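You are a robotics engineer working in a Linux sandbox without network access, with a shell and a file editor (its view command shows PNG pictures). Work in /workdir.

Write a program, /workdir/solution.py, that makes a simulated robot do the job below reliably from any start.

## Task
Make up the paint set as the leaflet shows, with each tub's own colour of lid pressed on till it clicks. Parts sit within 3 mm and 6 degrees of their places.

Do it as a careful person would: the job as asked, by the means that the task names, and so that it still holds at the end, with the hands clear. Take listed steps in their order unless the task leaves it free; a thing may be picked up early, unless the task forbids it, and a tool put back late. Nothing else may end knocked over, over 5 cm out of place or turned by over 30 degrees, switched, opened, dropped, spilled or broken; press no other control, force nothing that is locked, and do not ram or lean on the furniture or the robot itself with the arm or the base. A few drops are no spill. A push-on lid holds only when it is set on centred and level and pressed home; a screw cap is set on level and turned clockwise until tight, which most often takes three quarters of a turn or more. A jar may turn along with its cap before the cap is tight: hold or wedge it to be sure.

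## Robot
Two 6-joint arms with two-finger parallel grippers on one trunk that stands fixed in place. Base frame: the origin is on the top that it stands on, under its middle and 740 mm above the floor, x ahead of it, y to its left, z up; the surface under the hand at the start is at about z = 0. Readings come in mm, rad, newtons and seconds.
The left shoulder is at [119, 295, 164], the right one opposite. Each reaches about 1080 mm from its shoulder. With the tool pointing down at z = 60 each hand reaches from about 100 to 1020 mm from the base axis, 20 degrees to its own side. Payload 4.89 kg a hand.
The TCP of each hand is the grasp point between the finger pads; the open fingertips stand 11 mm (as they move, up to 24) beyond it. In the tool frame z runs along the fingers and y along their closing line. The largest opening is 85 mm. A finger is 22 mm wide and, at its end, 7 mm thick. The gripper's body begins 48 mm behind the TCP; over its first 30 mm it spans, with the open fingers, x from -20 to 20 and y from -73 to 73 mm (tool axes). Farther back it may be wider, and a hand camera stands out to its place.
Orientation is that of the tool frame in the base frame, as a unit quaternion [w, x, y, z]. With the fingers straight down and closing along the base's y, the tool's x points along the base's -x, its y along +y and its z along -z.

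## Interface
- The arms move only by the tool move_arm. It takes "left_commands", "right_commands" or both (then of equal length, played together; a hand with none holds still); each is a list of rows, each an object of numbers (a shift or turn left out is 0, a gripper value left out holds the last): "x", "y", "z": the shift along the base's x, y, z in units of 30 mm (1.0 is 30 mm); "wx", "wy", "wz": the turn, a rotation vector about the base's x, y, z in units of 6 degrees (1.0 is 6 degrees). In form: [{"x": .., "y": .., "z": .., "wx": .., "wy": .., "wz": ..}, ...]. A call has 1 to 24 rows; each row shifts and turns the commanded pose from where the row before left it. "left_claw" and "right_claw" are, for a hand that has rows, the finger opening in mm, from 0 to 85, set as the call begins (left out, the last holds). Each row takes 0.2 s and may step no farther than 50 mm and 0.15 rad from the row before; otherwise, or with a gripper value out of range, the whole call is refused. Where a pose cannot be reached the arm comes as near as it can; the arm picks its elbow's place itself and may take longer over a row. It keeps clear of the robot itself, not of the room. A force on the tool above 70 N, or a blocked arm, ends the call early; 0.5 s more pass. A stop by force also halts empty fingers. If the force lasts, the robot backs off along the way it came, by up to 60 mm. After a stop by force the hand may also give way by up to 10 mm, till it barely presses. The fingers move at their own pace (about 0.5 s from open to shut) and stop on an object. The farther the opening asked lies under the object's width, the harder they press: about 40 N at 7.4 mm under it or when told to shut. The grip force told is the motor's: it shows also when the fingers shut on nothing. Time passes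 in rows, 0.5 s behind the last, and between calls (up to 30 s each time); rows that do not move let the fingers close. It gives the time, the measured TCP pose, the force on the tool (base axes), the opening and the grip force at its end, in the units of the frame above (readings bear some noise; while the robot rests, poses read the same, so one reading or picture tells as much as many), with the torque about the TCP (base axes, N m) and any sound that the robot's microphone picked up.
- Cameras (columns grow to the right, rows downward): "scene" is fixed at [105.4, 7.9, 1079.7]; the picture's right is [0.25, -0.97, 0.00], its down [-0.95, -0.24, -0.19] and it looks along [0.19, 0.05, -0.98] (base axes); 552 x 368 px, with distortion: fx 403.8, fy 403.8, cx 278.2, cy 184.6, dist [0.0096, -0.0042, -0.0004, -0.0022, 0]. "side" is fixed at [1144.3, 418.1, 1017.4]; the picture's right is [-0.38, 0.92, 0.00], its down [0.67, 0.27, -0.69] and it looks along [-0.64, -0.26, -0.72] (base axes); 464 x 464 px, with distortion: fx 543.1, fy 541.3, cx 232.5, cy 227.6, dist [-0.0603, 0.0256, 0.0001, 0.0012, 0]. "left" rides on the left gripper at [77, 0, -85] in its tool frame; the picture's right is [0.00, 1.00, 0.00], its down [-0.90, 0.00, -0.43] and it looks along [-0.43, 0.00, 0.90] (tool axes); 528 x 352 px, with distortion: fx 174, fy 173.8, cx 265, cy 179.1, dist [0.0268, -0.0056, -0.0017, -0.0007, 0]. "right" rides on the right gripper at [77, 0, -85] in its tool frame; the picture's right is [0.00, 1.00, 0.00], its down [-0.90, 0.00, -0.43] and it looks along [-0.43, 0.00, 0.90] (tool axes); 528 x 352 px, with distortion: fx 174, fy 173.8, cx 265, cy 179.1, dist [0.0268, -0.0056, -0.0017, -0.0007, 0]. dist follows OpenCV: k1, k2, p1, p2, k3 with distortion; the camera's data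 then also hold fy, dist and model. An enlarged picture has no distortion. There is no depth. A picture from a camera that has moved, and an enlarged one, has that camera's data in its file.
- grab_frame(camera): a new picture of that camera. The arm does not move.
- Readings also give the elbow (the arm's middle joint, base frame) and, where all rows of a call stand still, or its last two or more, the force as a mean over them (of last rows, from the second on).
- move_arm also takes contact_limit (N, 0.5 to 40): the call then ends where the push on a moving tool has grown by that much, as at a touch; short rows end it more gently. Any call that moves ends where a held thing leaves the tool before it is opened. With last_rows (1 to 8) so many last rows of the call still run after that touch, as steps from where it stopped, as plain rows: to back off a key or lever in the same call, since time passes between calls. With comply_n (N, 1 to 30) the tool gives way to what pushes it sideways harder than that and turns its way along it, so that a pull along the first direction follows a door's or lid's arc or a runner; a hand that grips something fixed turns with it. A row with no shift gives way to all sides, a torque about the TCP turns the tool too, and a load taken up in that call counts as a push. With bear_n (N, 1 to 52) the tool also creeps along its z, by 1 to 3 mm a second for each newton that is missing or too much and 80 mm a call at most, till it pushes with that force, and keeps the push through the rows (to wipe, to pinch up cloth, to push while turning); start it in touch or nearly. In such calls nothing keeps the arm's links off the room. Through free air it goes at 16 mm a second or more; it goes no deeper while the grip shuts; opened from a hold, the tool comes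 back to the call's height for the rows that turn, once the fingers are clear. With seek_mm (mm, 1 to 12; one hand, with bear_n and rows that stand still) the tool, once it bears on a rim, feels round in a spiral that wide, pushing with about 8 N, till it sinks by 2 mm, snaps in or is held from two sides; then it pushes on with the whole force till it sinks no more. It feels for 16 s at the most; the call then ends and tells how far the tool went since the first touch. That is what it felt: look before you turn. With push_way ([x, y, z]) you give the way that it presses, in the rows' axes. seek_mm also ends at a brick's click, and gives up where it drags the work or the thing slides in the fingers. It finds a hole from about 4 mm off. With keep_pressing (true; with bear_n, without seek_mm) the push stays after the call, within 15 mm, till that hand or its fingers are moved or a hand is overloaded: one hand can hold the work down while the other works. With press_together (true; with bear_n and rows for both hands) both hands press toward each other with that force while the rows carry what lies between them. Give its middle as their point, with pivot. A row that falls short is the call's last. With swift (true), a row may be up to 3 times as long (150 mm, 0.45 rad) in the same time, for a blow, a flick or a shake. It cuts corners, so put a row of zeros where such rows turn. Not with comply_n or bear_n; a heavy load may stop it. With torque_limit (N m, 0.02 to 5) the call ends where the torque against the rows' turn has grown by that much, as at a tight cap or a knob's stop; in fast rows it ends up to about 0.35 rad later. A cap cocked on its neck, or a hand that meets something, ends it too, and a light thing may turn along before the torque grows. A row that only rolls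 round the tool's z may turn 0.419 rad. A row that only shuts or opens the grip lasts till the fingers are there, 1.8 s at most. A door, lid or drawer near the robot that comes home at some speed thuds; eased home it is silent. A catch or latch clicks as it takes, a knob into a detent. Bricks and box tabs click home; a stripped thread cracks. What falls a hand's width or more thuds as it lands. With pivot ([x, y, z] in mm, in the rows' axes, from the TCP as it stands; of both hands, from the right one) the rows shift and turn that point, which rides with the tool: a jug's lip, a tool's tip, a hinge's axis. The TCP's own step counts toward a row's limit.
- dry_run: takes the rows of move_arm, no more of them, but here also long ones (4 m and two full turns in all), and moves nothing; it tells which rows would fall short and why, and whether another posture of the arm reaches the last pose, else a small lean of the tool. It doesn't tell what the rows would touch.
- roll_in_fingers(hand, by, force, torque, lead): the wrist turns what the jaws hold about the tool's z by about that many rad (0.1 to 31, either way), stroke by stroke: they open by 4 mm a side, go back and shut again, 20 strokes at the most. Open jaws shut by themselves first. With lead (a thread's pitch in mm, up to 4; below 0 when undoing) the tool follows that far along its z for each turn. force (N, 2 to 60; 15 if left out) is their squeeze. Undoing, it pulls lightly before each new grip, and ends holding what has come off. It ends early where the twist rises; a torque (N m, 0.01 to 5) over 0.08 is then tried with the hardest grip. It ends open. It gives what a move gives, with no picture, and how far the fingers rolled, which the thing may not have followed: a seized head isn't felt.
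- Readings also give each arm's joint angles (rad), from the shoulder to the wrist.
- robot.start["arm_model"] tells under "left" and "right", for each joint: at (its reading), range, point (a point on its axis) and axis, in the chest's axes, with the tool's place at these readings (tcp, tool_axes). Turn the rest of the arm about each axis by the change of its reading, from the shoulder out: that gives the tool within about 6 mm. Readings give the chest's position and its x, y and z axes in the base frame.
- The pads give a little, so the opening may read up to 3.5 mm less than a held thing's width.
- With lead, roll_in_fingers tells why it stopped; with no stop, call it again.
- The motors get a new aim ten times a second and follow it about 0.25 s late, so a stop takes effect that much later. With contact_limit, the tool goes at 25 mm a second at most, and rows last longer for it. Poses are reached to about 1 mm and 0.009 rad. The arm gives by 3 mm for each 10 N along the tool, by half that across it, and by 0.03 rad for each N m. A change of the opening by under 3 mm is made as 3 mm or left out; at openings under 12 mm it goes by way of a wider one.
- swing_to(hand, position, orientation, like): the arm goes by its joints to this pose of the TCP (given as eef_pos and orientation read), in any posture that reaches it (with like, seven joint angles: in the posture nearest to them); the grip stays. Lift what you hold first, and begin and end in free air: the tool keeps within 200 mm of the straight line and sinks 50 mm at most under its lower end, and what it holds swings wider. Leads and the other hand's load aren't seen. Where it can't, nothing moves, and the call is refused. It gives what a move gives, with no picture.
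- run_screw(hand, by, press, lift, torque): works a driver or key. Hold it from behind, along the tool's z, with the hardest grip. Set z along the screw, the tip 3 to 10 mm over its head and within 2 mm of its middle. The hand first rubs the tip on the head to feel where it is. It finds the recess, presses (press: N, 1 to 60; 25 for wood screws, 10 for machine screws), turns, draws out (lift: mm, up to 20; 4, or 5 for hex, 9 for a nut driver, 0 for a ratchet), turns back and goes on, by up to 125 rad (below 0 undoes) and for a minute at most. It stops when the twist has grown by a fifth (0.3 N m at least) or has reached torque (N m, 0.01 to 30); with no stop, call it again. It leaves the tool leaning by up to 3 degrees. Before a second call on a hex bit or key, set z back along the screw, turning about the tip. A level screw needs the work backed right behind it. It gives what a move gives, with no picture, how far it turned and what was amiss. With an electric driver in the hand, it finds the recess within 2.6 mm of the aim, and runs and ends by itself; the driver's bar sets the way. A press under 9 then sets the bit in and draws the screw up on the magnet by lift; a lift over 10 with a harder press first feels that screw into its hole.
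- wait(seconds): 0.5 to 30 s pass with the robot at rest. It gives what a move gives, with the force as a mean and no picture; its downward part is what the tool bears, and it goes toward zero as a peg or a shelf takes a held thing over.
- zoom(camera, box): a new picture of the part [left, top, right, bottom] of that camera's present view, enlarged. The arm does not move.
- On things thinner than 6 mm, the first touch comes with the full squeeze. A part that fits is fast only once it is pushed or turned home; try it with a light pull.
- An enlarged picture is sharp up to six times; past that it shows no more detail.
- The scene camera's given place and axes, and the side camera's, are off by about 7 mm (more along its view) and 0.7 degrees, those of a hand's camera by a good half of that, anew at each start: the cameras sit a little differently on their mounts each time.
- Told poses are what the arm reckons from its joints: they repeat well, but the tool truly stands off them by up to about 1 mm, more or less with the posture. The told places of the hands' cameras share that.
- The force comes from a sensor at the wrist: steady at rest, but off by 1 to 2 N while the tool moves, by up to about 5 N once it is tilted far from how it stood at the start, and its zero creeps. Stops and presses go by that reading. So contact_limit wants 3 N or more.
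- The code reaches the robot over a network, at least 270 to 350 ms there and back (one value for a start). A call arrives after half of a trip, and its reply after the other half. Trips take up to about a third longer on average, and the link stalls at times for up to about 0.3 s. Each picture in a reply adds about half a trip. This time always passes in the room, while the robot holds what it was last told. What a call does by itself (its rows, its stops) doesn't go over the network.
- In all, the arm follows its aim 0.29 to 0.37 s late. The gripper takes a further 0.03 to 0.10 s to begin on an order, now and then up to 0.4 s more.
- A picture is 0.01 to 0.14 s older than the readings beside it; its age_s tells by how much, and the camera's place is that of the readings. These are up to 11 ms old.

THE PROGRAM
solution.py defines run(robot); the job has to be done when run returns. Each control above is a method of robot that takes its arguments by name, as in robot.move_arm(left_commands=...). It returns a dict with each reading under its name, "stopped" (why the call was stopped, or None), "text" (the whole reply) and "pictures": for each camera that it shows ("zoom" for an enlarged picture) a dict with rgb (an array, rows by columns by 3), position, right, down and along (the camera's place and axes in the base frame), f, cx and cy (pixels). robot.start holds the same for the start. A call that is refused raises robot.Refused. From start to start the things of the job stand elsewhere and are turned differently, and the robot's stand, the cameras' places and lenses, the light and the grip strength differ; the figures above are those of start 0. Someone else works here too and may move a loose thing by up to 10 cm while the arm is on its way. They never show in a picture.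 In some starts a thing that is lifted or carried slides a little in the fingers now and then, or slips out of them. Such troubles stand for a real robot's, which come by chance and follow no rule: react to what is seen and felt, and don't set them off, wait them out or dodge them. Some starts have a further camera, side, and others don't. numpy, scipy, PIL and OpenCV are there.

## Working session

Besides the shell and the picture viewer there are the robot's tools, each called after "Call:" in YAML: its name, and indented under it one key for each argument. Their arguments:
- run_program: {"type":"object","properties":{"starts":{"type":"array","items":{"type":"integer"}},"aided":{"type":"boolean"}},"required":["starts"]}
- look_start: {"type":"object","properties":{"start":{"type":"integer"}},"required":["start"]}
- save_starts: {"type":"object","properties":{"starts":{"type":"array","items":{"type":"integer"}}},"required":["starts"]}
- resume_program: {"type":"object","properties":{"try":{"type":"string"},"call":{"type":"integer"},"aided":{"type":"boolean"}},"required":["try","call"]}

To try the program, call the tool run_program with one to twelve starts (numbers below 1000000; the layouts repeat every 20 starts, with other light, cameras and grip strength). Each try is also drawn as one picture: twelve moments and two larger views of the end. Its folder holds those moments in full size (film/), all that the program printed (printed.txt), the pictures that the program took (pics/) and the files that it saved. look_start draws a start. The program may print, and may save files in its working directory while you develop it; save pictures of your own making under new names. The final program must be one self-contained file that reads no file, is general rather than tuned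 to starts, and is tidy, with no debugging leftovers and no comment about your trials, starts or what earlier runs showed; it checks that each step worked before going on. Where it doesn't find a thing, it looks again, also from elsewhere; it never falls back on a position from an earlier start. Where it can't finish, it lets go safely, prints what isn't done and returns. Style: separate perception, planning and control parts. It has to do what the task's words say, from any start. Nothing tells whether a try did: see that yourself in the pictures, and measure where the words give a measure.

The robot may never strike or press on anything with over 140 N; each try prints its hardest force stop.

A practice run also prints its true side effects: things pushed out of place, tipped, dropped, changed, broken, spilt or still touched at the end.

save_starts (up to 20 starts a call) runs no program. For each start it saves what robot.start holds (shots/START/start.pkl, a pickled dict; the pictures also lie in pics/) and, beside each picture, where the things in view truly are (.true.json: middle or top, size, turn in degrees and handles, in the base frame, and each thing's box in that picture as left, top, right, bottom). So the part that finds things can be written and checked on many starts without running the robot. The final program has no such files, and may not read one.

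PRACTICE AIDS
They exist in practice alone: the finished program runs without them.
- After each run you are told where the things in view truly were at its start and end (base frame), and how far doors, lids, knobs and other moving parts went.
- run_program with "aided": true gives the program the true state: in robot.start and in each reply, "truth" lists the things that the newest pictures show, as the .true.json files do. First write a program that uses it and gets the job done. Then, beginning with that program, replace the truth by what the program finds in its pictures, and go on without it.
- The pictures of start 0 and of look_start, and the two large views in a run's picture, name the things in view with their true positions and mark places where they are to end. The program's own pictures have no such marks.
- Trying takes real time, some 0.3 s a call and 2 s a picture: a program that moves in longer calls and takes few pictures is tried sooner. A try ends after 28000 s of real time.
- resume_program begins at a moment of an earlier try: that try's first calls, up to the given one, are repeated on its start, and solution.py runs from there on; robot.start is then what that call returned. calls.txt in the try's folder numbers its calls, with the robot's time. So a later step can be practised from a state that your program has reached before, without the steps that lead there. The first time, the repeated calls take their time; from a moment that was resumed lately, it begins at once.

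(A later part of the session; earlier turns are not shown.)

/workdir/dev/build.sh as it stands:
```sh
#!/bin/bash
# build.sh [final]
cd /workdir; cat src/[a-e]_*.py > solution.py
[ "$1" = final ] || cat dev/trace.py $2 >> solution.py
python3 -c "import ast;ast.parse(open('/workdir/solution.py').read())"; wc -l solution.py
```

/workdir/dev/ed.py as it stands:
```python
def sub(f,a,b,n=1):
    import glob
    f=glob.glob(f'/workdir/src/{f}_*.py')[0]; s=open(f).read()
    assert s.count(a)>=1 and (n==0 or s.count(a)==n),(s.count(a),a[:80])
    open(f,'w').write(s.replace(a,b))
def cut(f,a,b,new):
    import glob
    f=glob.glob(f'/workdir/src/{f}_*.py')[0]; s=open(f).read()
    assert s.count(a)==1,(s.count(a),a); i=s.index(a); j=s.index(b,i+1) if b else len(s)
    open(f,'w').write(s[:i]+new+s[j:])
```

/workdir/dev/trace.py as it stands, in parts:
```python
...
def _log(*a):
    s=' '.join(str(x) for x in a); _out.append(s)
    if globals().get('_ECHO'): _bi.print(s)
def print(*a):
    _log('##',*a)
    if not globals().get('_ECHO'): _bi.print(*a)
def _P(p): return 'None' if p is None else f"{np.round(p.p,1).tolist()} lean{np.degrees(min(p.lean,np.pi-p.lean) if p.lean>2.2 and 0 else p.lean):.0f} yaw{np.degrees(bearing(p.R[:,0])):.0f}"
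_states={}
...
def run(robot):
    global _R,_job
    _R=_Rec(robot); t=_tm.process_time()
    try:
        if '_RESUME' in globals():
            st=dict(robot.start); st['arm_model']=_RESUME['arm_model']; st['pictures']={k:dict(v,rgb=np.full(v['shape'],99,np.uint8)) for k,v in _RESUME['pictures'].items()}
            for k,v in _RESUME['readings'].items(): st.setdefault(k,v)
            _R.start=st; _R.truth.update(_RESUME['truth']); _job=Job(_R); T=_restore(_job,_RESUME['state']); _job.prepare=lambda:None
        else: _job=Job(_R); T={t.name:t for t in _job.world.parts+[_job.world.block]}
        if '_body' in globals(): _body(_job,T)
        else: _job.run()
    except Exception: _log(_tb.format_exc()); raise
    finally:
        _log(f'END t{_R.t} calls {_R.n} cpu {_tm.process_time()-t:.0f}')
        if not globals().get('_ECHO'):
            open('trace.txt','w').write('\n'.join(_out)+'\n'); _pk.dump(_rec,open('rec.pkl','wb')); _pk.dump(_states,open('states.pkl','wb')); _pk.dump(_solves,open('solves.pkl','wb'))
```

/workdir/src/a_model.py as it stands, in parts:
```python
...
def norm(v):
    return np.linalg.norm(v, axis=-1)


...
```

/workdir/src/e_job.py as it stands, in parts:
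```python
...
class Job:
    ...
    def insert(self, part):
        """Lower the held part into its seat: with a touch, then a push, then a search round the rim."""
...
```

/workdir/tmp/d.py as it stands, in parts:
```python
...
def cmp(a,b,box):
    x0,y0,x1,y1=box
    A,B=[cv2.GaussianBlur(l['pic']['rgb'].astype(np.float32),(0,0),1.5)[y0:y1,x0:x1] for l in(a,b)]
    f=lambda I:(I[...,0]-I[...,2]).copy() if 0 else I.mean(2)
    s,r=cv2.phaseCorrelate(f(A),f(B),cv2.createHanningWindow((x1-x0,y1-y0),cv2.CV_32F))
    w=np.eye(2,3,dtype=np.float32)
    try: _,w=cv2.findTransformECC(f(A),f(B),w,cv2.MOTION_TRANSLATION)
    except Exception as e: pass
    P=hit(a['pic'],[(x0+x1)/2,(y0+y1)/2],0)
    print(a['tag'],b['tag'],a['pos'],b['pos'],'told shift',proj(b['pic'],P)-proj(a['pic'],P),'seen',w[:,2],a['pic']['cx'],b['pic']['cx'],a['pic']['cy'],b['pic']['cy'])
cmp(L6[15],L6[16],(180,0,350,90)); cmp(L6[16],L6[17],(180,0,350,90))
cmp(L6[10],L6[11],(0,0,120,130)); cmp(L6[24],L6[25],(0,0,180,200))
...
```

Call:
run_program:
  starts: [4,5,6]
  aided: true

```text
start 4: the program crashed; ended at 101 s after 48 calls; force stops 0; side effects: none; picture: runs/011_start4/film.png
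truly, at the start (base frame, mm): paint holder middle [233.0, 69.0, 19.0], turned -96.0 degrees; red paint tub middle [228.0, -115.0, 15.0], turned 172.0 degrees; orange paint tub middle [289.0, 296.0, 15.0], turned 128.0 degrees; yellow paint tub middle [80.0, 220.0, 15.0], turned 79.0 degrees; green paint tub middle [347.0, 179.0, 15.0], turned 71.0 degrees; blue paint tub middle [422.0, 201.0, 15.0], turned 108.0 degrees; purple paint tub middle [207.0, 362.0, 15.0], turned 44.0 degrees; chubby brush middle [399.0, 14.0, 83.0], turned -88.0 degrees; red tub lid middle [165.0, 264.0, 6.0], turned 4.0 degrees; orange tub lid middle [92.0, -85.0, 6.0], turned 69.0 degrees; yellow tub lid middle [346.0, -158.0, 6.0], turned 150.0 degrees; green tub lid middle [105.0, 130.0, 6.0], turned -126.0 degrees; blue tub lid middle [380.0, -261.0, 6.0], turned 59.0 degrees; purple tub lid middle [169.0, -144.0, 6.0], turned -127.0 degrees; leaflet middle [571.0, 146.0, 133.0], turned -92.0 degrees; sealed thickener tub middle [620.0, 590.0, 40.0], turned -78.0 degrees
truly, at the end (base frame, mm): paint holder middle [233.0, 69.0, 19.0], turned -96.0 degrees; red paint tub middle [228.0, -115.0, 15.0], turned 172.0 degrees; orange paint tub middle [289.0, 296.0, 15.0], turned 128.0 degrees; yellow paint tub middle [101.0, 176.0, 16.0], turned 46.0 degrees; green paint tub middle [347.0, 179.0, 15.0], turned 71.0 degrees; blue paint tub middle [422.0, 201.0, 15.0], turned 108.0 degrees; purple paint tub middle [207.0, 362.0, 15.0], turned 44.0 degrees; chubby brush middle [399.0, 14.0, 83.0], turned -88.0 degrees; red tub lid middle [165.0, 264.0, 6.0], turned 4.0 degrees; yellow tub lid middle [346.0, -158.0, 6.0], turned 150.0 degrees; green tub lid middle [105.0, 130.0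, 6.0], turned -126.0 degrees; blue tub lid middle [380.0, -261.0, 6.0], turned 59.0 degrees; purple tub lid middle [169.0, -144.0, 6.0], turned -127.0 degrees; brush block middle [399.0, 14.0, 18.0], turned -88.0 degrees
Trouble: the yellow tub slipped out of the fingers.
Traceback (most recent call last):
  File "solution.py", line 1824, in run
    else: _job.run()
          ~~~~~~~~^^
  File "solution.py", line 1705, in run
    self.install(part)
    ~~~~~~~~~~~~^^^^^^
  File "solution.py", line 1673, in install
    self.search(part)
    ~~~~~~~~~~~^^^^^^
  File "solution.py", line 1419, in search
    for hint in hints + [seat] * (norm((near - seat)[:2]) < 50):
                        ~~~~~~~^~~~~~~~~~~~~~~~~~~~~~~~~~~~~~~~
TypeError: can't multiply sequence by non-int of type 'numpy.bool'

start 5: the program crashed; ended at 123 s after 66 calls; force stops 0; side effects: none; picture: runs/011_start5/film.png
truly, at the start (base frame, mm): paint holder middle [199.0, 65.0, 19.0], turned 21.0 degrees; red paint tub middle [422.0, 65.0, 15.0], turned 145.0 degrees; orange paint tub middle [251.0, 339.0, 15.0], turned -40.0 degrees; yellow paint tub middle [503.0, 137.0, 15.0], turned -2.0 degrees; green paint tub middle [416.0, -74.0, 15.0], turned 114.0 degrees; blue paint tub middle [442.0, 233.0, 15.0], turned 82.0 degrees; purple paint tub middle [498.0, 63.0, 15.0], turned -98.0 degrees; chubby brush middle [499.0, -79.0, 83.0], turned -84.0 degrees; red tub lid middle [546.0, -250.0, 6.0], turned 163.0 degrees; orange tub lid middle [459.0, -209.0, 6.0], turned 132.0 degrees; yellow tub lid middle [142.0, -96.0, 6.0], turned -114.0 degrees; green tub lid middle [406.0, -313.0, 6.0], turned -18.0 degrees; blue tub lid middle [218.0, -144.0, 6.0], turned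 71.0 degrees; purple tub lid middle [316.0, -242.0, 6.0], turned 17.0 degrees; leaflet middle [672.0, 169.0, 133.0], turned -89.0 degrees; brush block middle [499.0, -79.0, 18.0], turned -84.0 degrees
truly, at the end (base frame, mm): paint holder middle [199.0, 65.0, 19.0], turned 21.0 degrees; red paint tub middle [422.0, 65.0, 15.0], turned 145.0 degrees; orange paint tub middle [273.0, 281.0, 15.0], turned -85.0 degrees; yellow paint tub middle [221.0, 106.0, 23.0], turned 13.0 degrees; green paint tub middle [416.0, -74.0, 15.0], turned 114.0 degrees; blue paint tub middle [442.0, 233.0, 15.0], turned 82.0 degrees; purple paint tub middle [498.0, 63.0, 15.0], turned -98.0 degrees; chubby brush middle [499.0, -79.0, 83.0], turned -84.0 degrees; red tub lid middle [546.0, -250.0, 6.0], turned 163.0 degrees; orange tub lid middle [459.0, -209.0, 6.0], turned 132.0 degrees; yellow tub lid middle [142.0, -96.0, 6.0], turned -114.0 degrees; green tub lid middle [406.0, -313.0, 6.0], turned -18.0 degrees; blue tub lid middle [218.0, -144.0, 6.0], turned 71.0 degrees; purple tub lid middle [316.0, -242.0, 6.0], turned 17.0 degrees
Trouble: the orange tub slipped out of the fingers.
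Traceback (most recent call last):
  File "solution.py", line 1824, in run
    else: _job.run()
          ~~~~~~~~^^
  File "solution.py", line 1705, in run
    self.install(part)
    ~~~~~~~~~~~~^^^^^^
  File "solution.py", line 1673, in install
    self.search(part)
    ~~~~~~~~~~~^^^^^^
  File "solution.py", line 1419, in search
    for hint in hints + [seat] * (norm((near - seat)[:2]) < 50):
                        ~~~~~~~^~~~~~~~~~~~~~~~~~~~~~~~~~~~~~~~
TypeError: can't multiply sequence by non-int of type 'numpy.bool'

start 6: the program crashed; ended at 117 s after 64 calls; force stops 0; side effects: none; picture: runs/011_start6/film.png
truly, at the start (base frame, mm): paint holder middle [276.0, -107.0, 19.0], turned -177.0 degrees; red paint tub middle [132.0, 186.0, 15.0], turned -178.0 degrees; orange paint tub middle [304.0, -3.0, 15.0], turned -94.0 degrees; yellow paint tub middle [454.0, 103.0, 15.0], turned 62.0 degrees; green paint tub middle [232.0, 292.0, 15.0], turned 37.0 degrees; blue paint tub middle [331.0, 288.0, 15.0], turned -25.0 degrees; purple paint tub middle [492.0, 203.0, 15.0], turned -107.0 degrees; chubby brush middle [526.0, -124.0, 83.0], turned -99.0 degrees; red tub lid middle [247.0, 6.0, 6.0], turned -117.0 degrees; orange tub lid middle [560.0, -219.0, 6.0], turned -86.0 degrees; yellow tub lid middle [447.0, -159.0, 6.0], turned -21.0 degrees; green tub lid middle [522.0, 23.0, 6.0], turned -93.0 degrees; blue tub lid middle [292.0, -252.0, 6.0], turned 131.0 degrees; purple tub lid middle [352.0, -359.0, 6.0], turned -131.0 degrees; leaflet middle [683.0, 106.0, 133.0], turned -89.0 degrees; brush block middle [526.0, -124.0, 18.0], turned -99.0 degrees
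truly, at the end (base frame, mm): paint holder middle [276.0, -107.0, 19.0], turned -177.0 degrees; red paint tub middle [132.0, 186.0, 15.0], turned -178.0 degrees; orange paint tub middle [304.0, -3.0, 15.0], turned -94.0 degrees; yellow paint tub middle [529.0, -27.0, 16.0], turned 57.0 degrees; green paint tub middle [232.0, 292.0, 15.0], turned 37.0 degrees; blue paint tub middle [331.0, 288.0, 15.0], turned -25.0 degrees; purple paint tub middle [492.0, 203.0, 15.0], turned -107.0 degrees; chubby brush middle [527.0, -124.0, 83.0], turned -99.0 degrees; red tub lid middle [247.0, 6.0, 6.0], turned -117.0 degrees; orange tub lid middle [560.0, -219.0, 6.0], turned -86.0 degrees; yellow tub lid middle [447.0, -159.0, 6.0], turned -21.0 degrees; green tub lid middle [522.0, 23.0, 6.0], turned -93.0 degrees; blue tub lid middle [292.0, -252.0, 6.0], turned 131.0 degrees; purple tub lid middle [352.0, -359.0, 6.0], turned -131.0 degrees; brush block middle [527.0, -124.0, 18.0], turned -99.0 degrees; leaflet middle [683.0, 106.0, 133.0], turned -89.0 degrees
Trouble: the fingers did not close on the yellow tub.
Trouble: the yellow tub slipped out of the fingers.
Traceback (most recent call last):
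  File "solution.py", line 1824, in run
    else: _job.run()
          ~~~~~~~~^^
  File "solution.py", line 1705, in run
    self.install(part)
    ~~~~~~~~~~~~^^^^^^
  File "solution.py", line 1673, in install
    self.search(part)
    ~~~~~~~~~~~^^^^^^
  File "solution.py", line 1419, in search
    for hint in hints + [seat] * (norm((near - seat)[:2]) < 50):
                        ~~~~~~~^~~~~~~~~~~~~~~~~~~~~~~~~~~~~~~~
TypeError: can't multiply sequence by non-int of type 'numpy.bool'
```

```bash
cd /workdir; python3 - <<'EOF'
import sys; sys.path.insert(0,'dev')
from ed import *
sub('e',"            for hint in hints + [seat] * (norm((near - seat)[:2]) < 50):","            for hint in hints + ([seat] if norm((near - seat)[:2]) < 50 else []):")
s=open('dev/trace.py').read()
s=s.replace("    if not globals().get('_ECHO'): _bi.print(*a)\n","    if not globals().get('_ECHO') and not str(a[0]).startswith('Trouble'): _bi.print(*a)\n")
s=s.replace("except Exception: _log(_tb.format_exc()); raise","except Exception as e:\n        _log(_tb.format_exc())\n        if globals().get('_ECHO'): raise\n        _bi.print('CRASH',repr(e))")
open('dev/trace.py','w').write(s)
EOF
python3 -m pyflakes --version 2>/dev/null; dev/build.sh dev tmp/b_drop.py
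```

```text
1857 solution.py
```

Call:
run_program:
  starts: [4,5,6]
  aided: true

```text
start 4: the program ran to its end; ended at 1297 s after 694 calls; force stops 0; side effects: none; picture: runs/012_start4/film.png
truly, at the start (base frame, mm): paint holder middle [233.0, 69.0, 19.0], turned -96.0 degrees; red paint tub middle [228.0, -115.0, 15.0], turned 172.0 degrees; orange paint tub middle [289.0, 296.0, 15.0], turned 128.0 degrees; yellow paint tub middle [80.0, 220.0, 15.0], turned 79.0 degrees; green paint tub middle [347.0, 179.0, 15.0], turned 71.0 degrees; blue paint tub middle [422.0, 201.0, 15.0], turned 108.0 degrees; purple paint tub middle [207.0, 362.0, 15.0], turned 44.0 degrees; chubby brush middle [399.0, 14.0, 83.0], turned -88.0 degrees; red tub lid middle [165.0, 264.0, 6.0], turned 4.0 degrees; orange tub lid middle [92.0, -85.0, 6.0], turned 69.0 degrees; yellow tub lid middle [346.0, -158.0, 6.0], turned 150.0 degrees; green tub lid middle [105.0, 130.0, 6.0], turned -126.0 degrees; blue tub lid middle [380.0, -261.0, 6.0], turned 59.0 degrees; purple tub lid middle [169.0, -144.0, 6.0], turned -127.0 degrees; leaflet middle [571.0, 146.0, 133.0], turned -92.0 degrees; sealed thickener tub middle [620.0, 590.0, 40.0], turned -78.0 degrees
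truly, at the end (base frame, mm): paint holder middle [233.0, 69.0, 19.0], turned -96.0 degrees; red paint tub middle [220.0, -15.0, 24.0], turned 135.0 degrees; orange paint tub middle [266.0, 90.0, 23.0], turned -139.0 degrees; yellow paint tub middle [153.0, 75.0, 16.0], turned -3.0 degrees; green paint tub middle [211.0, 154.0, 23.0], turned 54.0 degrees; blue paint tub middle [353.0, 26.0, 15.0], turned 166.0 degrees; purple paint tub middle [200.0, 38.0, 23.0], turned 29.0 degrees; chubby brush middle [360.0, 86.0, 10.0], turned 78.0 degrees; red tub lid middle [165.0, 264.0, 6.0], turned 4.0 degrees; orange tub lid middle [266.0, 90.0, 37.0], turned 75.0 degrees; yellow tub lid middle [346.0, -158.0, 6.0], turned 150.0 degrees; green tub lid middle [94.0, 131.0, 6.0], turned -133.0 degrees; blue tub lid middle [380.0, -261.0, 6.0], turned 59.0 degrees; purple tub lid middle [200.0, 38.0, 37.0], turned -112.0 degrees
Not done: yellow tub, red tub, blue tub, yellow lid, red lid, blue lid, green lid, brush.

start 5: the program ran to its end; ended at 1175 s after 693 calls; force stops 0; side effects: none; picture: runs/012_start5/film.png
truly, at the start (base frame, mm): paint holder middle [199.0, 65.0, 19.0], turned 21.0 degrees; red paint tub middle [422.0, 65.0, 15.0], turned 145.0 degrees; orange paint tub middle [251.0, 339.0, 15.0], turned -40.0 degrees; yellow paint tub middle [503.0, 137.0, 15.0], turned -2.0 degrees; green paint tub middle [416.0, -74.0, 15.0], turned 114.0 degrees; blue paint tub middle [442.0, 233.0, 15.0], turned 82.0 degrees; purple paint tub middle [498.0, 63.0, 15.0], turned -98.0 degrees; chubby brush middle [499.0, -79.0, 83.0], turned -84.0 degrees; red tub lid middle [546.0, -250.0, 6.0], turned 163.0 degrees; orange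 tub lid middle [459.0, -209.0, 6.0], turned 132.0 degrees; yellow tub lid middle [142.0, -96.0, 6.0], turned -114.0 degrees; green tub lid middle [406.0, -313.0, 6.0], turned -18.0 degrees; blue tub lid middle [218.0, -144.0, 6.0], turned 71.0 degrees; purple tub lid middle [316.0, -242.0, 6.0], turned 17.0 degrees; leaflet middle [672.0, 169.0, 133.0], turned -89.0 degrees; brush block middle [499.0, -79.0, 18.0], turned -84.0 degrees
truly, at the end (base frame, mm): paint holder middle [199.0, 65.0, 19.0], turned 21.0 degrees; red paint tub middle [112.0, 65.0, 23.0], turned -45.0 degrees; orange paint tub middle [166.0, 85.0, 23.0], turned -49.0 degrees; yellow paint tub middle [221.0, 106.0, 23.0], turned 12.0 degrees; green paint tub middle [133.0, 8.0, 23.0], turned -44.0 degrees; blue paint tub middle [188.0, 29.0, 23.0], turned 97.0 degrees; purple paint tub middle [450.0, 401.0, 16.0], turned 71.0 degrees; chubby brush middle [273.0, 125.0, 83.0], turned -58.0 degrees; red tub lid middle [242.0, 82.0, 25.0], turned 20.0 degrees; orange tub lid middle [166.0, 85.0, 37.0], turned -170.0 degrees; yellow tub lid middle [221.0, 106.0, 37.0], turned -81.0 degrees; green tub lid middle [133.0, 8.0, 37.0], turned 62.0 degrees; blue tub lid middle [283.0, -131.0, 6.0], turned 54.0 degrees; purple tub lid middle [314.0, -242.0, 6.0], turned 16.0 degrees
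Not done: purple tub, red lid, purple lid, blue lid.

start 6: the program ran to its end; ended at 3064 s after 1604 calls; force stops 0; side effects: ps lid blue on the floor; picture: runs/012_start6/film.png
truly, at the start (base frame, mm): paint holder middle [276.0, -107.0, 19.0], turned -177.0 degrees; red paint tub middle [132.0, 186.0, 15.0], turned -178.0 degrees; orange paint tub middle [304.0, -3.0, 15.0], turned -94.0 degrees; yellow paint tub middle [454.0, 103.0, 15.0], turned 62.0 degrees; green paint tub middle [232.0, 292.0, 15.0], turned 37.0 degrees; blue paint tub middle [331.0, 288.0, 15.0], turned -25.0 degrees; purple paint tub middle [492.0, 203.0, 15.0], turned -107.0 degrees; chubby brush middle [526.0, -124.0, 83.0], turned -99.0 degrees; red tub lid middle [247.0, 6.0, 6.0], turned -117.0 degrees; orange tub lid middle [560.0, -219.0, 6.0], turned -86.0 degrees; yellow tub lid middle [447.0, -159.0, 6.0], turned -21.0 degrees; green tub lid middle [522.0, 23.0, 6.0], turned -93.0 degrees; blue tub lid middle [292.0, -252.0, 6.0], turned 131.0 degrees; purple tub lid middle [352.0, -359.0, 6.0], turned -131.0 degrees; leaflet middle [683.0, 106.0, 133.0], turned -89.0 degrees; brush block middle [526.0, -124.0, 18.0], turned -99.0 degrees
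truly, at the end (base frame, mm): 
Not done: green tub, yellow lid, purple lid, blue lid, green lid, brush.
```

```bash
cd /workdir; cat > dev/tr.sh <<'EOF'
#!/bin/bash
grep -v "lim 5 .*gap [0-9.]* $\|hover:\|is_seated: .* True\|SEEK\|lim 4\|lim 16\|lim 9\|measure_hold" $1/trace.txt | sed 's/F \[[^]]*\]//; s/\.0\([],]\)/\1/g; s/right hand would fall short: //; s/left hand would fall short: //; s/^ *//; s/^\(\[[0-9]*\]\) t[0-9.]*/\1/' | cut -c1-150 | awk '{k=$0; sub(/^\[[0-9]*\]/,"",k); if(k!=p) print; p=k}'
EOF
chmod +x dev/tr.sh; dev/tr.sh runs/012_start4 | head -130
```

```text
[14] survey: stand [473.5, 155.5, 0] lean0 yaw-2
[28] calibrate: right [ 5.7  2.6 -4.8] [-0.38  0.05  0.29] holder [235.6, 92.5, 0] lean0 yaw-96
[28] prepare: shift [ 0.3 -5.9  0. ] missing [] strangers []
[34] measure: yellow tub [80.3, 220.4, 0] lean0 yaw0 sup1.00/98 TRUE [80, 220, 15] tilt0 z[0, 30]
[39] take: yellow tub right seat hold [-0.6 -0.  37.3] pitch 0.1 gap 30.7
DROP yellow tub over table -25
## Trouble: the yellow tub slipped out of the fingers.
[57] examine: yellow tub hint [152.  78.  16.] -> [154.1, 89.7, 15.9] lean91 yaw57 TRUE [153, 75, 16] tilt90 z[-6, 37]
## Trouble: no way was found to take the yellow tub.
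[70] examine: yellow tub hint [155.  81.  16.] -> [153.9, 89.8, 15.7] lean91 yaw107 TRUE [153, 75, 16] tilt90 z[-6, 37]
## Trouble: no way was found to take the yellow tub.
[83] examine: yellow tub hint [152.  78.  16.] -> [154, 89.9, 15.8] lean91 yaw130 TRUE [153, 75, 16] tilt90 z[-6, 37]
## Trouble: no way was found to take the yellow tub.
[96] examine: yellow tub hint [155.  81.  16.] -> [153.9, 89.9, 15.5] lean91 yaw113 TRUE [153, 75, 16] tilt90 z[-6, 37]
## Trouble: no way was found to take the yellow tub.
[103] measure: orange tub [289.3, 296, 0] lean0 yaw0 sup1.00/96 TRUE [289, 296, 15] tilt0 z[0, 30]
[108] take: orange tub right seat hold [ 0.3 -0.  37.7] pitch 0.0 gap 30.7
DROP orange tub over holder 0
## Trouble: the orange tub slipped out of the fingers.
[117] MOVED green lid [105. 129.   0.] -> [ 85. 154.   0.]
[126] examine: orange tub hint [ 10. 127.  16.] -> [21, 129.6, 14.9] lean89 yaw147 TRUE [7, 127, 16] tilt90 z[-6, 37]
[144] calibrate: left [-4.5  1.1  1.9] [-0.49 -0.08 -0.04] holder [235.4, 92.7, 0] lean0 yaw-96
[151] measure: orange tub [21.4, 129.8, 15.4] lean91 yaw55 sup0.99/109 TRUE [7, 127, 16] tilt90 z[-6, 37]
[156] take: orange tub left TABLE hold [-14.9  -0.   26.4] pitch 66.6 gap 30.7
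## Trouble: the left hand has no free way to [ 464. -184.   85.].
[164] set_down: done
[178] examine: orange tub hint [391. -92.  16.] -> [390.6, -91.2, 0] lean0 yaw0 TRUE [391, -91, 15] tilt0 z[0, 30]
[181] measure: orange tub [390.5, -91.7, 0] lean0 yaw0 sup1.00/97 TRUE [391, -91, 15] tilt0 z[0, 30]
[186] take: orange tub left seat hold [ 0.2  0.  37.5] pitch 0.1 gap 30.7
[200] measure: red tub [227.5, -115.5, 0] lean0 yaw0 sup1.00/97 TRUE [228, -115, 15] tilt0 z[0, 30]
[205] take: red tub left seat hold [ 0.5  0.  36.6] pitch 0.0 gap 30.7
DROP red tub over table 55
## Trouble: the red tub slipped out of the fingers.
[223] examine: red tub hint [218. -18.  16.] -> [208.4, -25.4, 24.3] lean93 yaw-103 TRUE [220, -15, 24] tilt90 z[2, 45]
## Trouble: no way was found to take the red tub.
[236] examine: red tub hint [213. -18.  16.] -> [208.5, -25.5, 24.1] lean93 yaw-106 TRUE [220, -15, 24] tilt90 z[2, 45]
## Trouble: no way was found to take the red tub.
[249] examine: red tub hint [220. -18.  16.] -> [208.5, -25.4, 24.1] lean93 yaw-104 TRUE [220, -15, 24] tilt90 z[2, 45]
## Trouble: no way was found to take the red tub.
[262] examine: red tub hint [213. -18.  16.] -> [208.6, -25.6, 23.7] lean93 yaw-104 TRUE [220, -15, 24] tilt90 z[2, 45]
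## Trouble: no way was found to take the red tub.
[268] dry row 22 (row 22: the arm would meet the robot's body; short by 6.0 mm and 0.0 rad; no clear posture re
[269] dry row 22 (row 22: the arm would meet the robot's body; short by 4.0 mm and 0.0 rad; no clear posture re
[278] measure: purple tub [206.8, 361, 0] lean0 yaw0 sup1.00/98 TRUE [207, 362, 15] tilt0 z[0, 30]
[283] take: purple tub right seat hold [ 0.7 -0.  37.9] pitch -0.1 gap 30.7
[298] measure: blue tub [421.6, 200.4, 0] lean0 yaw0 sup1.00/96 TRUE [422, 201, 15] tilt0 z[0, 30]
[303] take: blue tub right seat hold [ 0.5 -0.  37. ] pitch 0.1 gap 30.7
DROP blue tub over table -45
## Trouble: the blue tub slipped out of the fingers.
[312] MOVED brush block [403.  23.   0.] -> [401.  12.   0.]
[322] examine: blue tub hint [353.  19.  16.] -> [349.7, 10.8, 16.2] lean92 yaw-104 TRUE [353, 26, 15] tilt90 z[-6, 37]
## Trouble: no way was found to take the blue tub.
[336] examine: blue tub hint [350.  18.  16.] -> [355.3, 32, 15] lean90 yaw81 TRUE [353, 26, 15] tilt90 z[-6, 37]
## Trouble: no way was found to take the blue tub.
[350] examine: blue tub hint [350.  20.  16.] -> [355.2, 32, 15.1] lean90 yaw81 TRUE [353, 26, 15] tilt90 z[-6, 37]
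## Trouble: no way was found to take the blue tub.
[364] examine: blue tub hint [350.  17.  16.] -> [355.2, 32.2, 15] lean91 yaw108 TRUE [353, 26, 15] tilt90 z[-6, 37]
## Trouble: no way was found to take the blue tub.
[371] measure: green tub [348.8, 182.1, 0] lean0 yaw0 sup1.00/98 TRUE [348, 183, 15] tilt0 z[0, 30]
[376] take: green tub right seat hold [-0.3  0.  37.2] pitch -0.0 gap 30.7
DROP green tub over table -25
## Trouble: the green tub slipped out of the fingers.
[395] examine: green tub hint [330. 142.  16.] -> [322.9, 142.3, 16.1] lean92 yaw169 TRUE [338, 142, 16] tilt90 z[-6, 37]
[401] measure: green tub [322.3, 142.7, 14.4] lean91 yaw162 sup0.71/86 TRUE [338, 142, 16] tilt90 z[-6, 37]
[406] take: green tub right TABLE hold [13.7  0.  29.7] pitch -56.1 gap 30.7
[416] set_down: done
[428] examine: green tub hint [396. 178.  16.] -> [392.2, 180.7, 0] lean0 yaw0 TRUE [392, 181, 15] tilt0 z[0, 30]
[431] measure: green tub [392.3, 180.2, 0] lean0 yaw0 sup1.00/96 TRUE [392, 181, 15] tilt0 z[0, 30]
[436] take: green tub right seat hold [-0.1  0.  37.3] pitch 0.2 gap 30.7
[450] measure: orange lid [92.2, -84.8, 0] lean0 yaw0 sup1.00/70 TRUE [92, -85, 6] tilt0 z[0, 12]
[455] take: orange lid right seat hold [ 1.8  0.  28.5] pitch -12.0 gap 33.9
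DROP orange lid over holder 15
## Trouble: the orange lid slipped out of the fingers.
[474] examine: orange lid hint [224.  79.  16.] -> [221, 80.1, 14.4] lean23 yaw-2 TRUE [222, 79, 20] tilt24 z[6, 35]
[480] measure: orange lid [220.8, 80.4, 14.6] lean23 yaw-2 sup0.94/50 TRUE [222, 79, 20] tilt24 z[6, 35]
[485] take: orange lid right seat hold [ 0.7 -0.  28.5] pitch -6.3 gap 33.6
[500] measure: purple lid [168.9, -144.3, 0] lean0 yaw0 sup1.00/52 TRUE [169, -144, 6] tilt0 z[0, 12]
[505] take: purple lid right seat hold [-0.2 -0.  25.9] pitch 0.1 gap 33.6
[520] measure: green lid [84.8, 154.1, 0] lean0 yaw0 sup1.00/51 TRUE [85, 154, 6] tilt0 z[0, 12]
[525] take: green lid right seat hold [-0.   0.  26.5] pitch 0.0 gap 33.6
[527] lim None [106.5, 139.1, 86.7]  gap 25.0 the held thing left the tool
## Trouble: the green lid slipped out of the fingers.
[541] examine: green lid hint [ 94. 128.  16.] -> [94.1, 130.8, 10.7] lean180 yaw100 TRUE [94, 131, 6] tilt0 z[0, 12]
## Trouble: no way was found to take the green lid.
[555] examine: green lid hint [ 96. 133.  16.] -> [94.2, 130.6, 11.1] lean179 yaw-180 TRUE [94, 131, 6] tilt0 z[0, 12]
## Trouble: the green lid is not as it was seen.
[573] examine: green lid hint [ 92. 133.  16.] -> [94.2, 130.5, 10.9] lean178 yaw-60 TRUE [94, 131, 6] tilt0 z[0, 12]
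## Trouble: the green lid is not as it was seen.
[595] examine: green lid hint [ 92. 133.  16.] -> [94.1, 130.7, 10.8] lean180 yaw-180 TRUE [94, 131, 6] tilt0 z[0, 12]
## Trouble: no way was found to take the green lid.
[602] measure: brush [399.3, 14, 8] lean0 yaw0 sup0.98/46 TRUE [399, 14, 83] tilt0 z[8, 157]
[607] take: brush right seat hold [-1.00e-01  0.00e+00  1.07e+02] pitch 0.1 gap 12.8
DROP brush over table -7
## Trouble: the brush slipped out of the fingers.
[624] examine: brush hint [346.  83.  16.] -> [287, 86.7, 14.4] lean94 yaw170 TRUE [360, 82, 10] tilt94 z[-4, 24]
[631] measure: brush [287.3, 86.9, 16.9] lean95 yaw171 sup0.99/147 TRUE [360, 82, 10] tilt94 z[-4, 24]
[636] lim None [371.4, 86.9, 56]  gap 3.5 the held thing left the tool
## Trouble: the brush slipped out of the fingers.
[649] examine: brush hint [350.  82.  16.] -> [286.8, 85.2, 15] lean94 yaw178 TRUE [360, 81, 10] tilt94 z[-4, 24]
[656] measure: brush [287, 85.6, 17] lean95 yaw178 sup0.99/147 TRUE [360, 81, 10] tilt94 z[-4, 24]
## Trouble: the fingers did not close on the brush.
[666] measure: brush [292.5, 91.6, 20.3] lean93 yaw179 sup0.97/145 TRUE [360, 86, 10] tilt94 z[-4, 24]
## Trouble: the fingers did not close on the brush.
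[676] measure: brush [292.3, 90.7, 20.5] lean93 yaw179 sup0.97/147 TRUE [360, 86, 10] tilt94 z[-4, 24]
## Trouble: the fingers did not close on the brush.
## Not done: yellow tub, red tub, blue tub, yellow lid, red lid, blue lid, green lid, brush.
END t1297.3 calls 694 cpu 221
```

```bash
cd /workdir; dev/tr.sh runs/012_start5 | grep -v "measure: .*lean0 yaw0\|take: .* seat hold\|slipped out" | head -90
```

```text
[13] survey: stand [569.5, 165, 0] lean0 yaw2
[27] calibrate: right [-1.5 -1.7  7.5] [-0.3   0.13  0.01] holder [176.4, 56.6, 0] lean0 yaw21
[27] prepare: shift [2.5 0.  0. ] missing [] strangers []
DROP orange tub over table 0
[76] examine: orange tub hint [198. 263.  16.] -> [197.4, 252.2, 15.5] lean90 yaw-87 TRUE [198, 267, 16] tilt90 z[-6, 37]
[79] measure: orange tub [197.5, 251.8, 15.3] lean90 yaw89 sup1.00/107 TRUE [198, 267, 16] tilt90 z[-6, 37]
[84] take: orange tub right TABLE hold [-16.   -0.   26.7] pitch 66.0 gap 30.8
## Trouble: the right hand has no free way to [376. 158.  86.].
[96] set_down: done
[110] examine: orange tub hint [388. 149.  16.] -> [388.4, 147.9, 0] lean0 yaw0 TRUE [389, 148, 15] tilt0 z[0, 30]
DROP red tub over holder -45
[157] examine: red tub hint [257. 434.  16.] -> [247.1, 437, 16] lean92 yaw159 TRUE [262, 432, 16] tilt90 z[-5, 37]
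[160] measure: red tub [247, 436.8, 15.8] lean91 yaw158 sup1.00/107 TRUE [262, 432, 16] tilt90 z[-5, 37]
[165] take: red tub right TABLE hold [-16.    0.   26.2] pitch 67.2 gap 30.8
[176] set_down: done
[189] examine: red tub hint [390. 149.  16.] -> [390.2, 149.3, 0] lean0 yaw0 TRUE [391, 149, 15] tilt0 z[0, 30]
DROP purple tub over table -25
[235] examine: purple tub hint [454. 399.  16.] -> [464, 395.9, 16.3] lean92 yaw-20 TRUE [450, 401, 16] tilt90 z[-3, 34]
## Trouble: the right hand has no free way to [-402. -731.  280.].
DROP green tub over table 0
[285] examine: green tub hint [347. -13.  16.] -> [356.8, -6.9, 15.2] lean90 yaw32 TRUE [352, -11, 16] tilt90 z[-3, 34]
## Trouble: the green tub is not as it was seen.
[306] examine: green tub hint [348. -14.  16.] -> [338.4, -19.7, 16.4] lean93 yaw-144 TRUE [352, -11, 16] tilt90 z[-3, 34]
[313] measure: green tub [338, -20.3, 14.5] lean92 yaw-143 sup0.76/76 TRUE [352, -11, 16] tilt90 z[-3, 34]
[318] take: green tub right TABLE hold [13.3 -0.  29.5] pitch -56.9 gap 30.8
[328] set_down: done
[340] examine: green tub hint [335. -92.  16.] -> [332.7, -90.7, 0] lean0 yaw0 TRUE [333, -91, 15] tilt0 z[0, 30]
DROP yellow lid over table -25
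[386] examine: yellow lid hint [127. -39.  16.] -> [128.7, -35.8, 5.4] lean18 yaw1 TRUE [130, -37, 11] tilt18 z[-2, 24]
[392] measure: yellow lid [129, -36, 5.4] lean19 yaw1 sup1.00/51 TRUE [130, -37, 11] tilt18 z[-2, 24]
DROP orange lid over table 0
[439] examine: orange lid hint [ 323. -110.   16.] -> [324, -107.2, 0] lean0 yaw0 TRUE [325, -107, 6] tilt0 z[0, 12]
DROP red lid over holder 0
[486] examine: red lid hint [248.  78.  16.] -> [239.6, 86.9, 25] lean90 yaw-62 TRUE [242, 82, 25] tilt90 z[7, 43]
## Trouble: the right hand has no free way to [-402. -731.  280.].
DROP blue lid over table 35
[517] examine: blue lid hint [ 281. -133.   16.] -> [282.2, -131.4, 12] lean179 yaw180 TRUE [283, -131, 6] tilt180 z[0, 12]
## Trouble: the blue lid is not as it was seen.
[535] examine: blue lid hint [ 281. -128.   16.] -> [281.9, -131.2, 12.1] lean180 yaw-180 TRUE [283, -131, 6] tilt180 z[0, 12]
## Trouble: the blue lid is not as it was seen.
[555] examine: blue lid hint [ 285. -132.   16.] -> [282, -131.3, 12] lean179 yaw180 TRUE [283, -131, 6] tilt180 z[0, 12]
## Trouble: the blue lid is not as it was seen.
[572] examine: blue lid hint [ 279. -130.   16.] -> [282, -131.4, 12] lean179 yaw180 TRUE [283, -131, 6] tilt180 z[0, 12]
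## Trouble: the blue lid is not as it was seen.
DROP green lid over table 0
[607] examine: green lid hint [ 327. -234.   16.] -> [324.1, -234.9, 9.1] lean33 yaw40 TRUE [327, -233, 14] tilt34 z[-4, 33]
[610] measure: green lid [323.8, -234.9, 9.3] lean33 yaw40 sup1.00/48 TRUE [327, -233, 14] tilt34 z[-4, 33]
[626] MOVED brush block [495. -89.   0.] -> [498. -79.   0.]
DROP brush over table 4
[651] examine: brush hint [440. -50.  16.] -> None TRUE [427, -44, 75] tilt0 z[0, 149]
[663] examine: brush hint [418. -38.  16.] -> [427.5, -42.9, 0] lean0 yaw0 TRUE [427, -44, 75] tilt0 z[0, 149]
## Not done: purple tub, red lid, purple lid, blue lid.
END t1174.4 calls 693 cpu 165
```

```bash
cd /workdir; dev/tr.sh runs/012_start6 | grep -v "measure: .*lean0 yaw0\|take: .* seat hold\|slipped out" | cut -c1-135 | head -150
```

```text
[13] survey: stand [584.2, 104, 0] lean0 yaw1
[27] calibrate: left [-1.  -0.3 -2.5] [-0.15  0.07 -0.18] holder [299.4, -105.3, 0] lean0 yaw-177
[27] prepare: shift [4.1 1.8 0. ] missing [] strangers []
DROP yellow tub over table 15
[57] examine: yellow tub hint [388. -18.  16.] -> [388, -19.9, 0] lean0 yaw0 TRUE [389, -20, 15] tilt0 z[0, 30]
DROP orange tub over table 15
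[102] examine: orange tub hint [231. -80.  16.] -> [226.2, -78, 34] lean119 yaw180 TRUE [239, -78, 27] tilt119 z[1, 52]
[108] measure: orange tub [225.4, -78.2, 34.2] lean118 yaw180 sup0.67/52 TRUE [239, -78, 27] tilt119 z[1, 52]
[113] take: orange tub left TABLE hold [15.1  0.  15.1] pitch -118.1 gap 30.9
## Trouble: the orange tub does not show as expected in the fingers.
[120] set_down: done
[134] examine: orange tub hint [357.  89.  16.] -> [346.2, 85.8, 15.2] lean90 yaw-172 TRUE [361, 90, 15] tilt90 z[-6, 36]
[137] measure: orange tub [346, 85.4, 15] lean90 yaw146 sup0.97/108 TRUE [361, 90, 15] tilt90 z[-6, 36]
[142] take: orange tub left TABLE hold [-16.3   0.   27.2] pitch 66.2 gap 30.4
[149] set_down: done
[161] examine: orange tub hint [359.  91.  16.] -> [359.6, 90.2, 0] lean0 yaw0 TRUE [360, 90, 15] tilt0 z[0, 30]
[195] calibrate: right [-1.6  1.   2.7] [ 0.13  0.56 -0.49] holder [299.3, -105.6, 0] lean0 yaw-177
DROP red tub over holder 15
[223] dry row 1, 2, 3, 4, 5, 6, 7, 8, 9, 10, 11, 12 (row 1: the arm would meet the robot's body; short by 6.0 m
[224] dry row 2, 3, 4, 5, 6, 7, 8, 9, 10, 11, 12 (row 2: the arm would meet the robot's body; short by 3.0 mm a
[227] examine: red tub hint [ 154. -244.   16.] -> [145.2, -238.7, 16.4] lean92 yaw140 TRUE [157, -249, 16] tilt90 z[-5, 36]
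[241] measure: red tub [145.1, -238.8, 16] lean91 yaw140 sup1.00/107 TRUE [157, -249, 16] tilt90 z[-5, 36]
[246] take: red tub right TABLE hold [-16.2   0.   25.8] pitch 67.4 gap 30.9
[256] set_down: done
[269] examine: red tub hint [150.  92.  16.] -> [150, 91.5, 0] lean0 yaw0 TRUE [151, 91, 15] tilt0 z[0, 30]
DROP green tub over table 15
[355] examine: green tub hint [315. 183.  16.] -> None TRUE [317, 182, 15] tilt180 z[0, 30]
[367] survey: stand [588.5, 105.5, 0] lean0 yaw1
## Trouble: the green tub was not found.
[400] examine: green tub hint [318. 183.  16.] -> None TRUE [317, 182, 15] tilt180 z[0, 30]
## Trouble: the right hand has no free way to [-402. -731.  280.].
[416] examine: green tub hint [315. 182.  16.] -> [316, 192.8, 24.6] lean116 yaw83 TRUE [317, 182, 15] tilt180 z[0, 30]
## Trouble: the green tub is not as it was seen.
[434] examine: green tub hint [317. 180.  16.] -> None TRUE [317, 182, 15] tilt180 z[0, 30]
[446] survey: stand [588.5, 105.5, 0] lean0 yaw1
## Trouble: the green tub was not found.
DROP yellow lid over table -45
[494] examine: yellow lid hint [ 398. -218.   16.] -> [397.4, -222.5, 0] lean0 yaw0 TRUE [398, -223, 6] tilt180 z[0, 12]
[509] lim None [240.9, -138.1, 62]  gap 34.0 
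[517] lim None [240.9, -138.3, 62]  gap 34.0 
[525] lim None [240.6, -138.3, 62]  gap 34.0 
## Trouble: the yellow lid does not go into its seat.
[532] set_down: done
[546] examine: yellow lid hint [149.  89.  16.] -> [150.3, 90, 0] lean0 yaw0 TRUE [151, 89, 6] tilt180 z[0, 12]
[561] lim None [240.1, -138.1, 62.2]  gap 33.6 
[569] lim None [239.4, -137.4, 62.2]  gap 33.6 
[577] lim None [239.6, -138.8, 62.1]  gap 33.6 
## Trouble: the yellow lid does not go into its seat.
[584] set_down: done
[597] examine: yellow lid hint [151.  93.  16.] -> [150.2, 90.2, 0] lean0 yaw0 TRUE [151, 90, 6] tilt180 z[0, 12]
[612] lim None [242.7, -135.9, 62.9]  gap 33.6 
[620] lim None [243.4, -135.4, 62.5]  gap 33.6 
[628] lim None [244.1, -135, 62.3]  gap 33.6 
## Trouble: the yellow lid does not go into its seat.
[635] set_down: done
[648] examine: yellow lid hint [150.  89.  16.] -> [150.4, 90.6, 0] lean0 yaw0 TRUE [151, 90, 6] tilt180 z[0, 12]
[663] lim None [243.6, -135.3, 62.4]  gap 33.6 
[671] lim None [243, -135.4, 62.2]  gap 33.6 
[679] lim None [242.9, -135.5, 62.1]  gap 33.6 
## Trouble: the yellow lid does not go into its seat.
[686] set_down: done
DROP purple lid over table 0
[755] examine: purple lid hint [ 351. -221.   16.] -> [351.7, -224.9, 12] lean178 yaw180 TRUE [352, -359, 6] tilt0 z[0, 12]
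## Trouble: the purple lid is not as it was seen.
[772] examine: purple lid hint [ 351. -227.   16.] -> [351.7, -224.7, 12] lean178 yaw-180 TRUE [352, -359, 6] tilt0 z[0, 12]
## Trouble: the purple lid is not as it was seen.
[789] examine: purple lid hint [ 352. -222.   16.] -> [351.7, -224.8, 12] lean179 yaw-180 TRUE [352, -359, 6] tilt0 z[0, 12]
## Trouble: the purple lid is not as it was seen.
[806] examine: purple lid hint [ 351. -227.   16.] -> [351.8, -224.9, 12.2] lean179 yaw-180 TRUE [352, -359, 6] tilt0 z[0, 12]
## Trouble: the purple lid is not as it was seen.
DROP blue lid over table -25
[828] lim None [334.1, -128.1, 130]  gap 25.2 heard: thud, thud 
[844] survey: stand [588.5, 105.5, 0] lean0 yaw1
## Trouble: the blue lid was not found.
[880] survey: stand [589.2, 105.5, 0] lean0 yaw1
## Trouble: the blue lid was not found.
[916] survey: stand [588.5, 105.5, 0] lean0 yaw1
## Trouble: the blue lid was not found.
[952] survey: stand [588.5, 105.5, 0] lean0 yaw1
## Trouble: the blue lid was not found.
DROP brush over holder 4
[1000] examine: brush hint [371. 151.  16.] -> [324.8, 165.1, 6.9] lean90 yaw-148 TRUE [526, -124, 83] tilt0 z[8, 157]
[1012] measure: brush [324.9, 164.5, 7.8] lean91 yaw-174 sup0.92/149 TRUE [526, -124, 83] tilt0 z[8, 157]
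## Trouble: the brush could not be brought over its seat.
[1162] set_down: done
[1175] examine: brush hint [282.  93.  16.] -> [226.2, 107.3, 7.1] lean90 yaw-127 TRUE [526, -124, 83] tilt0 z[8, 157]
[1182] measure: brush [226.3, 107.1, 8] lean91 yaw-164 sup1.00/149 TRUE [526, -124, 83] tilt0 z[8, 157]
## Trouble: the brush could not be brought over its seat.
[1307] set_down: done
[1320] examine: brush hint [283.  95.  16.] -> [227.5, 109.7, 6.7] lean90 yaw-122 TRUE [526, -124, 83] tilt0 z[8, 157]
[1327] measure: brush [227.6, 109.4, 7.6] lean91 yaw-166 sup1.00/149 TRUE [526, -124, 83] tilt0 z[8, 157]
## Trouble: the brush could not be brought over its seat.
[1433] set_down: done
[1446] examine: brush hint [311. 102.  16.] -> [351.4, 143.9, 7.7] lean91 yaw46 TRUE [526, -124, 83] tilt0 z[8, 157]
[1453] measure: brush [351.3, 143.5, 7.9] lean91 yaw46 sup1.00/149 TRUE [526, -124, 83] tilt0 z[8, 157]
## Trouble: the brush could not be brought over its seat.
[1592] set_down: done
## Not done: green tub, yellow lid, purple lid, blue lid, green lid, brush.
END t3063.8 calls 1604 cpu 262
```

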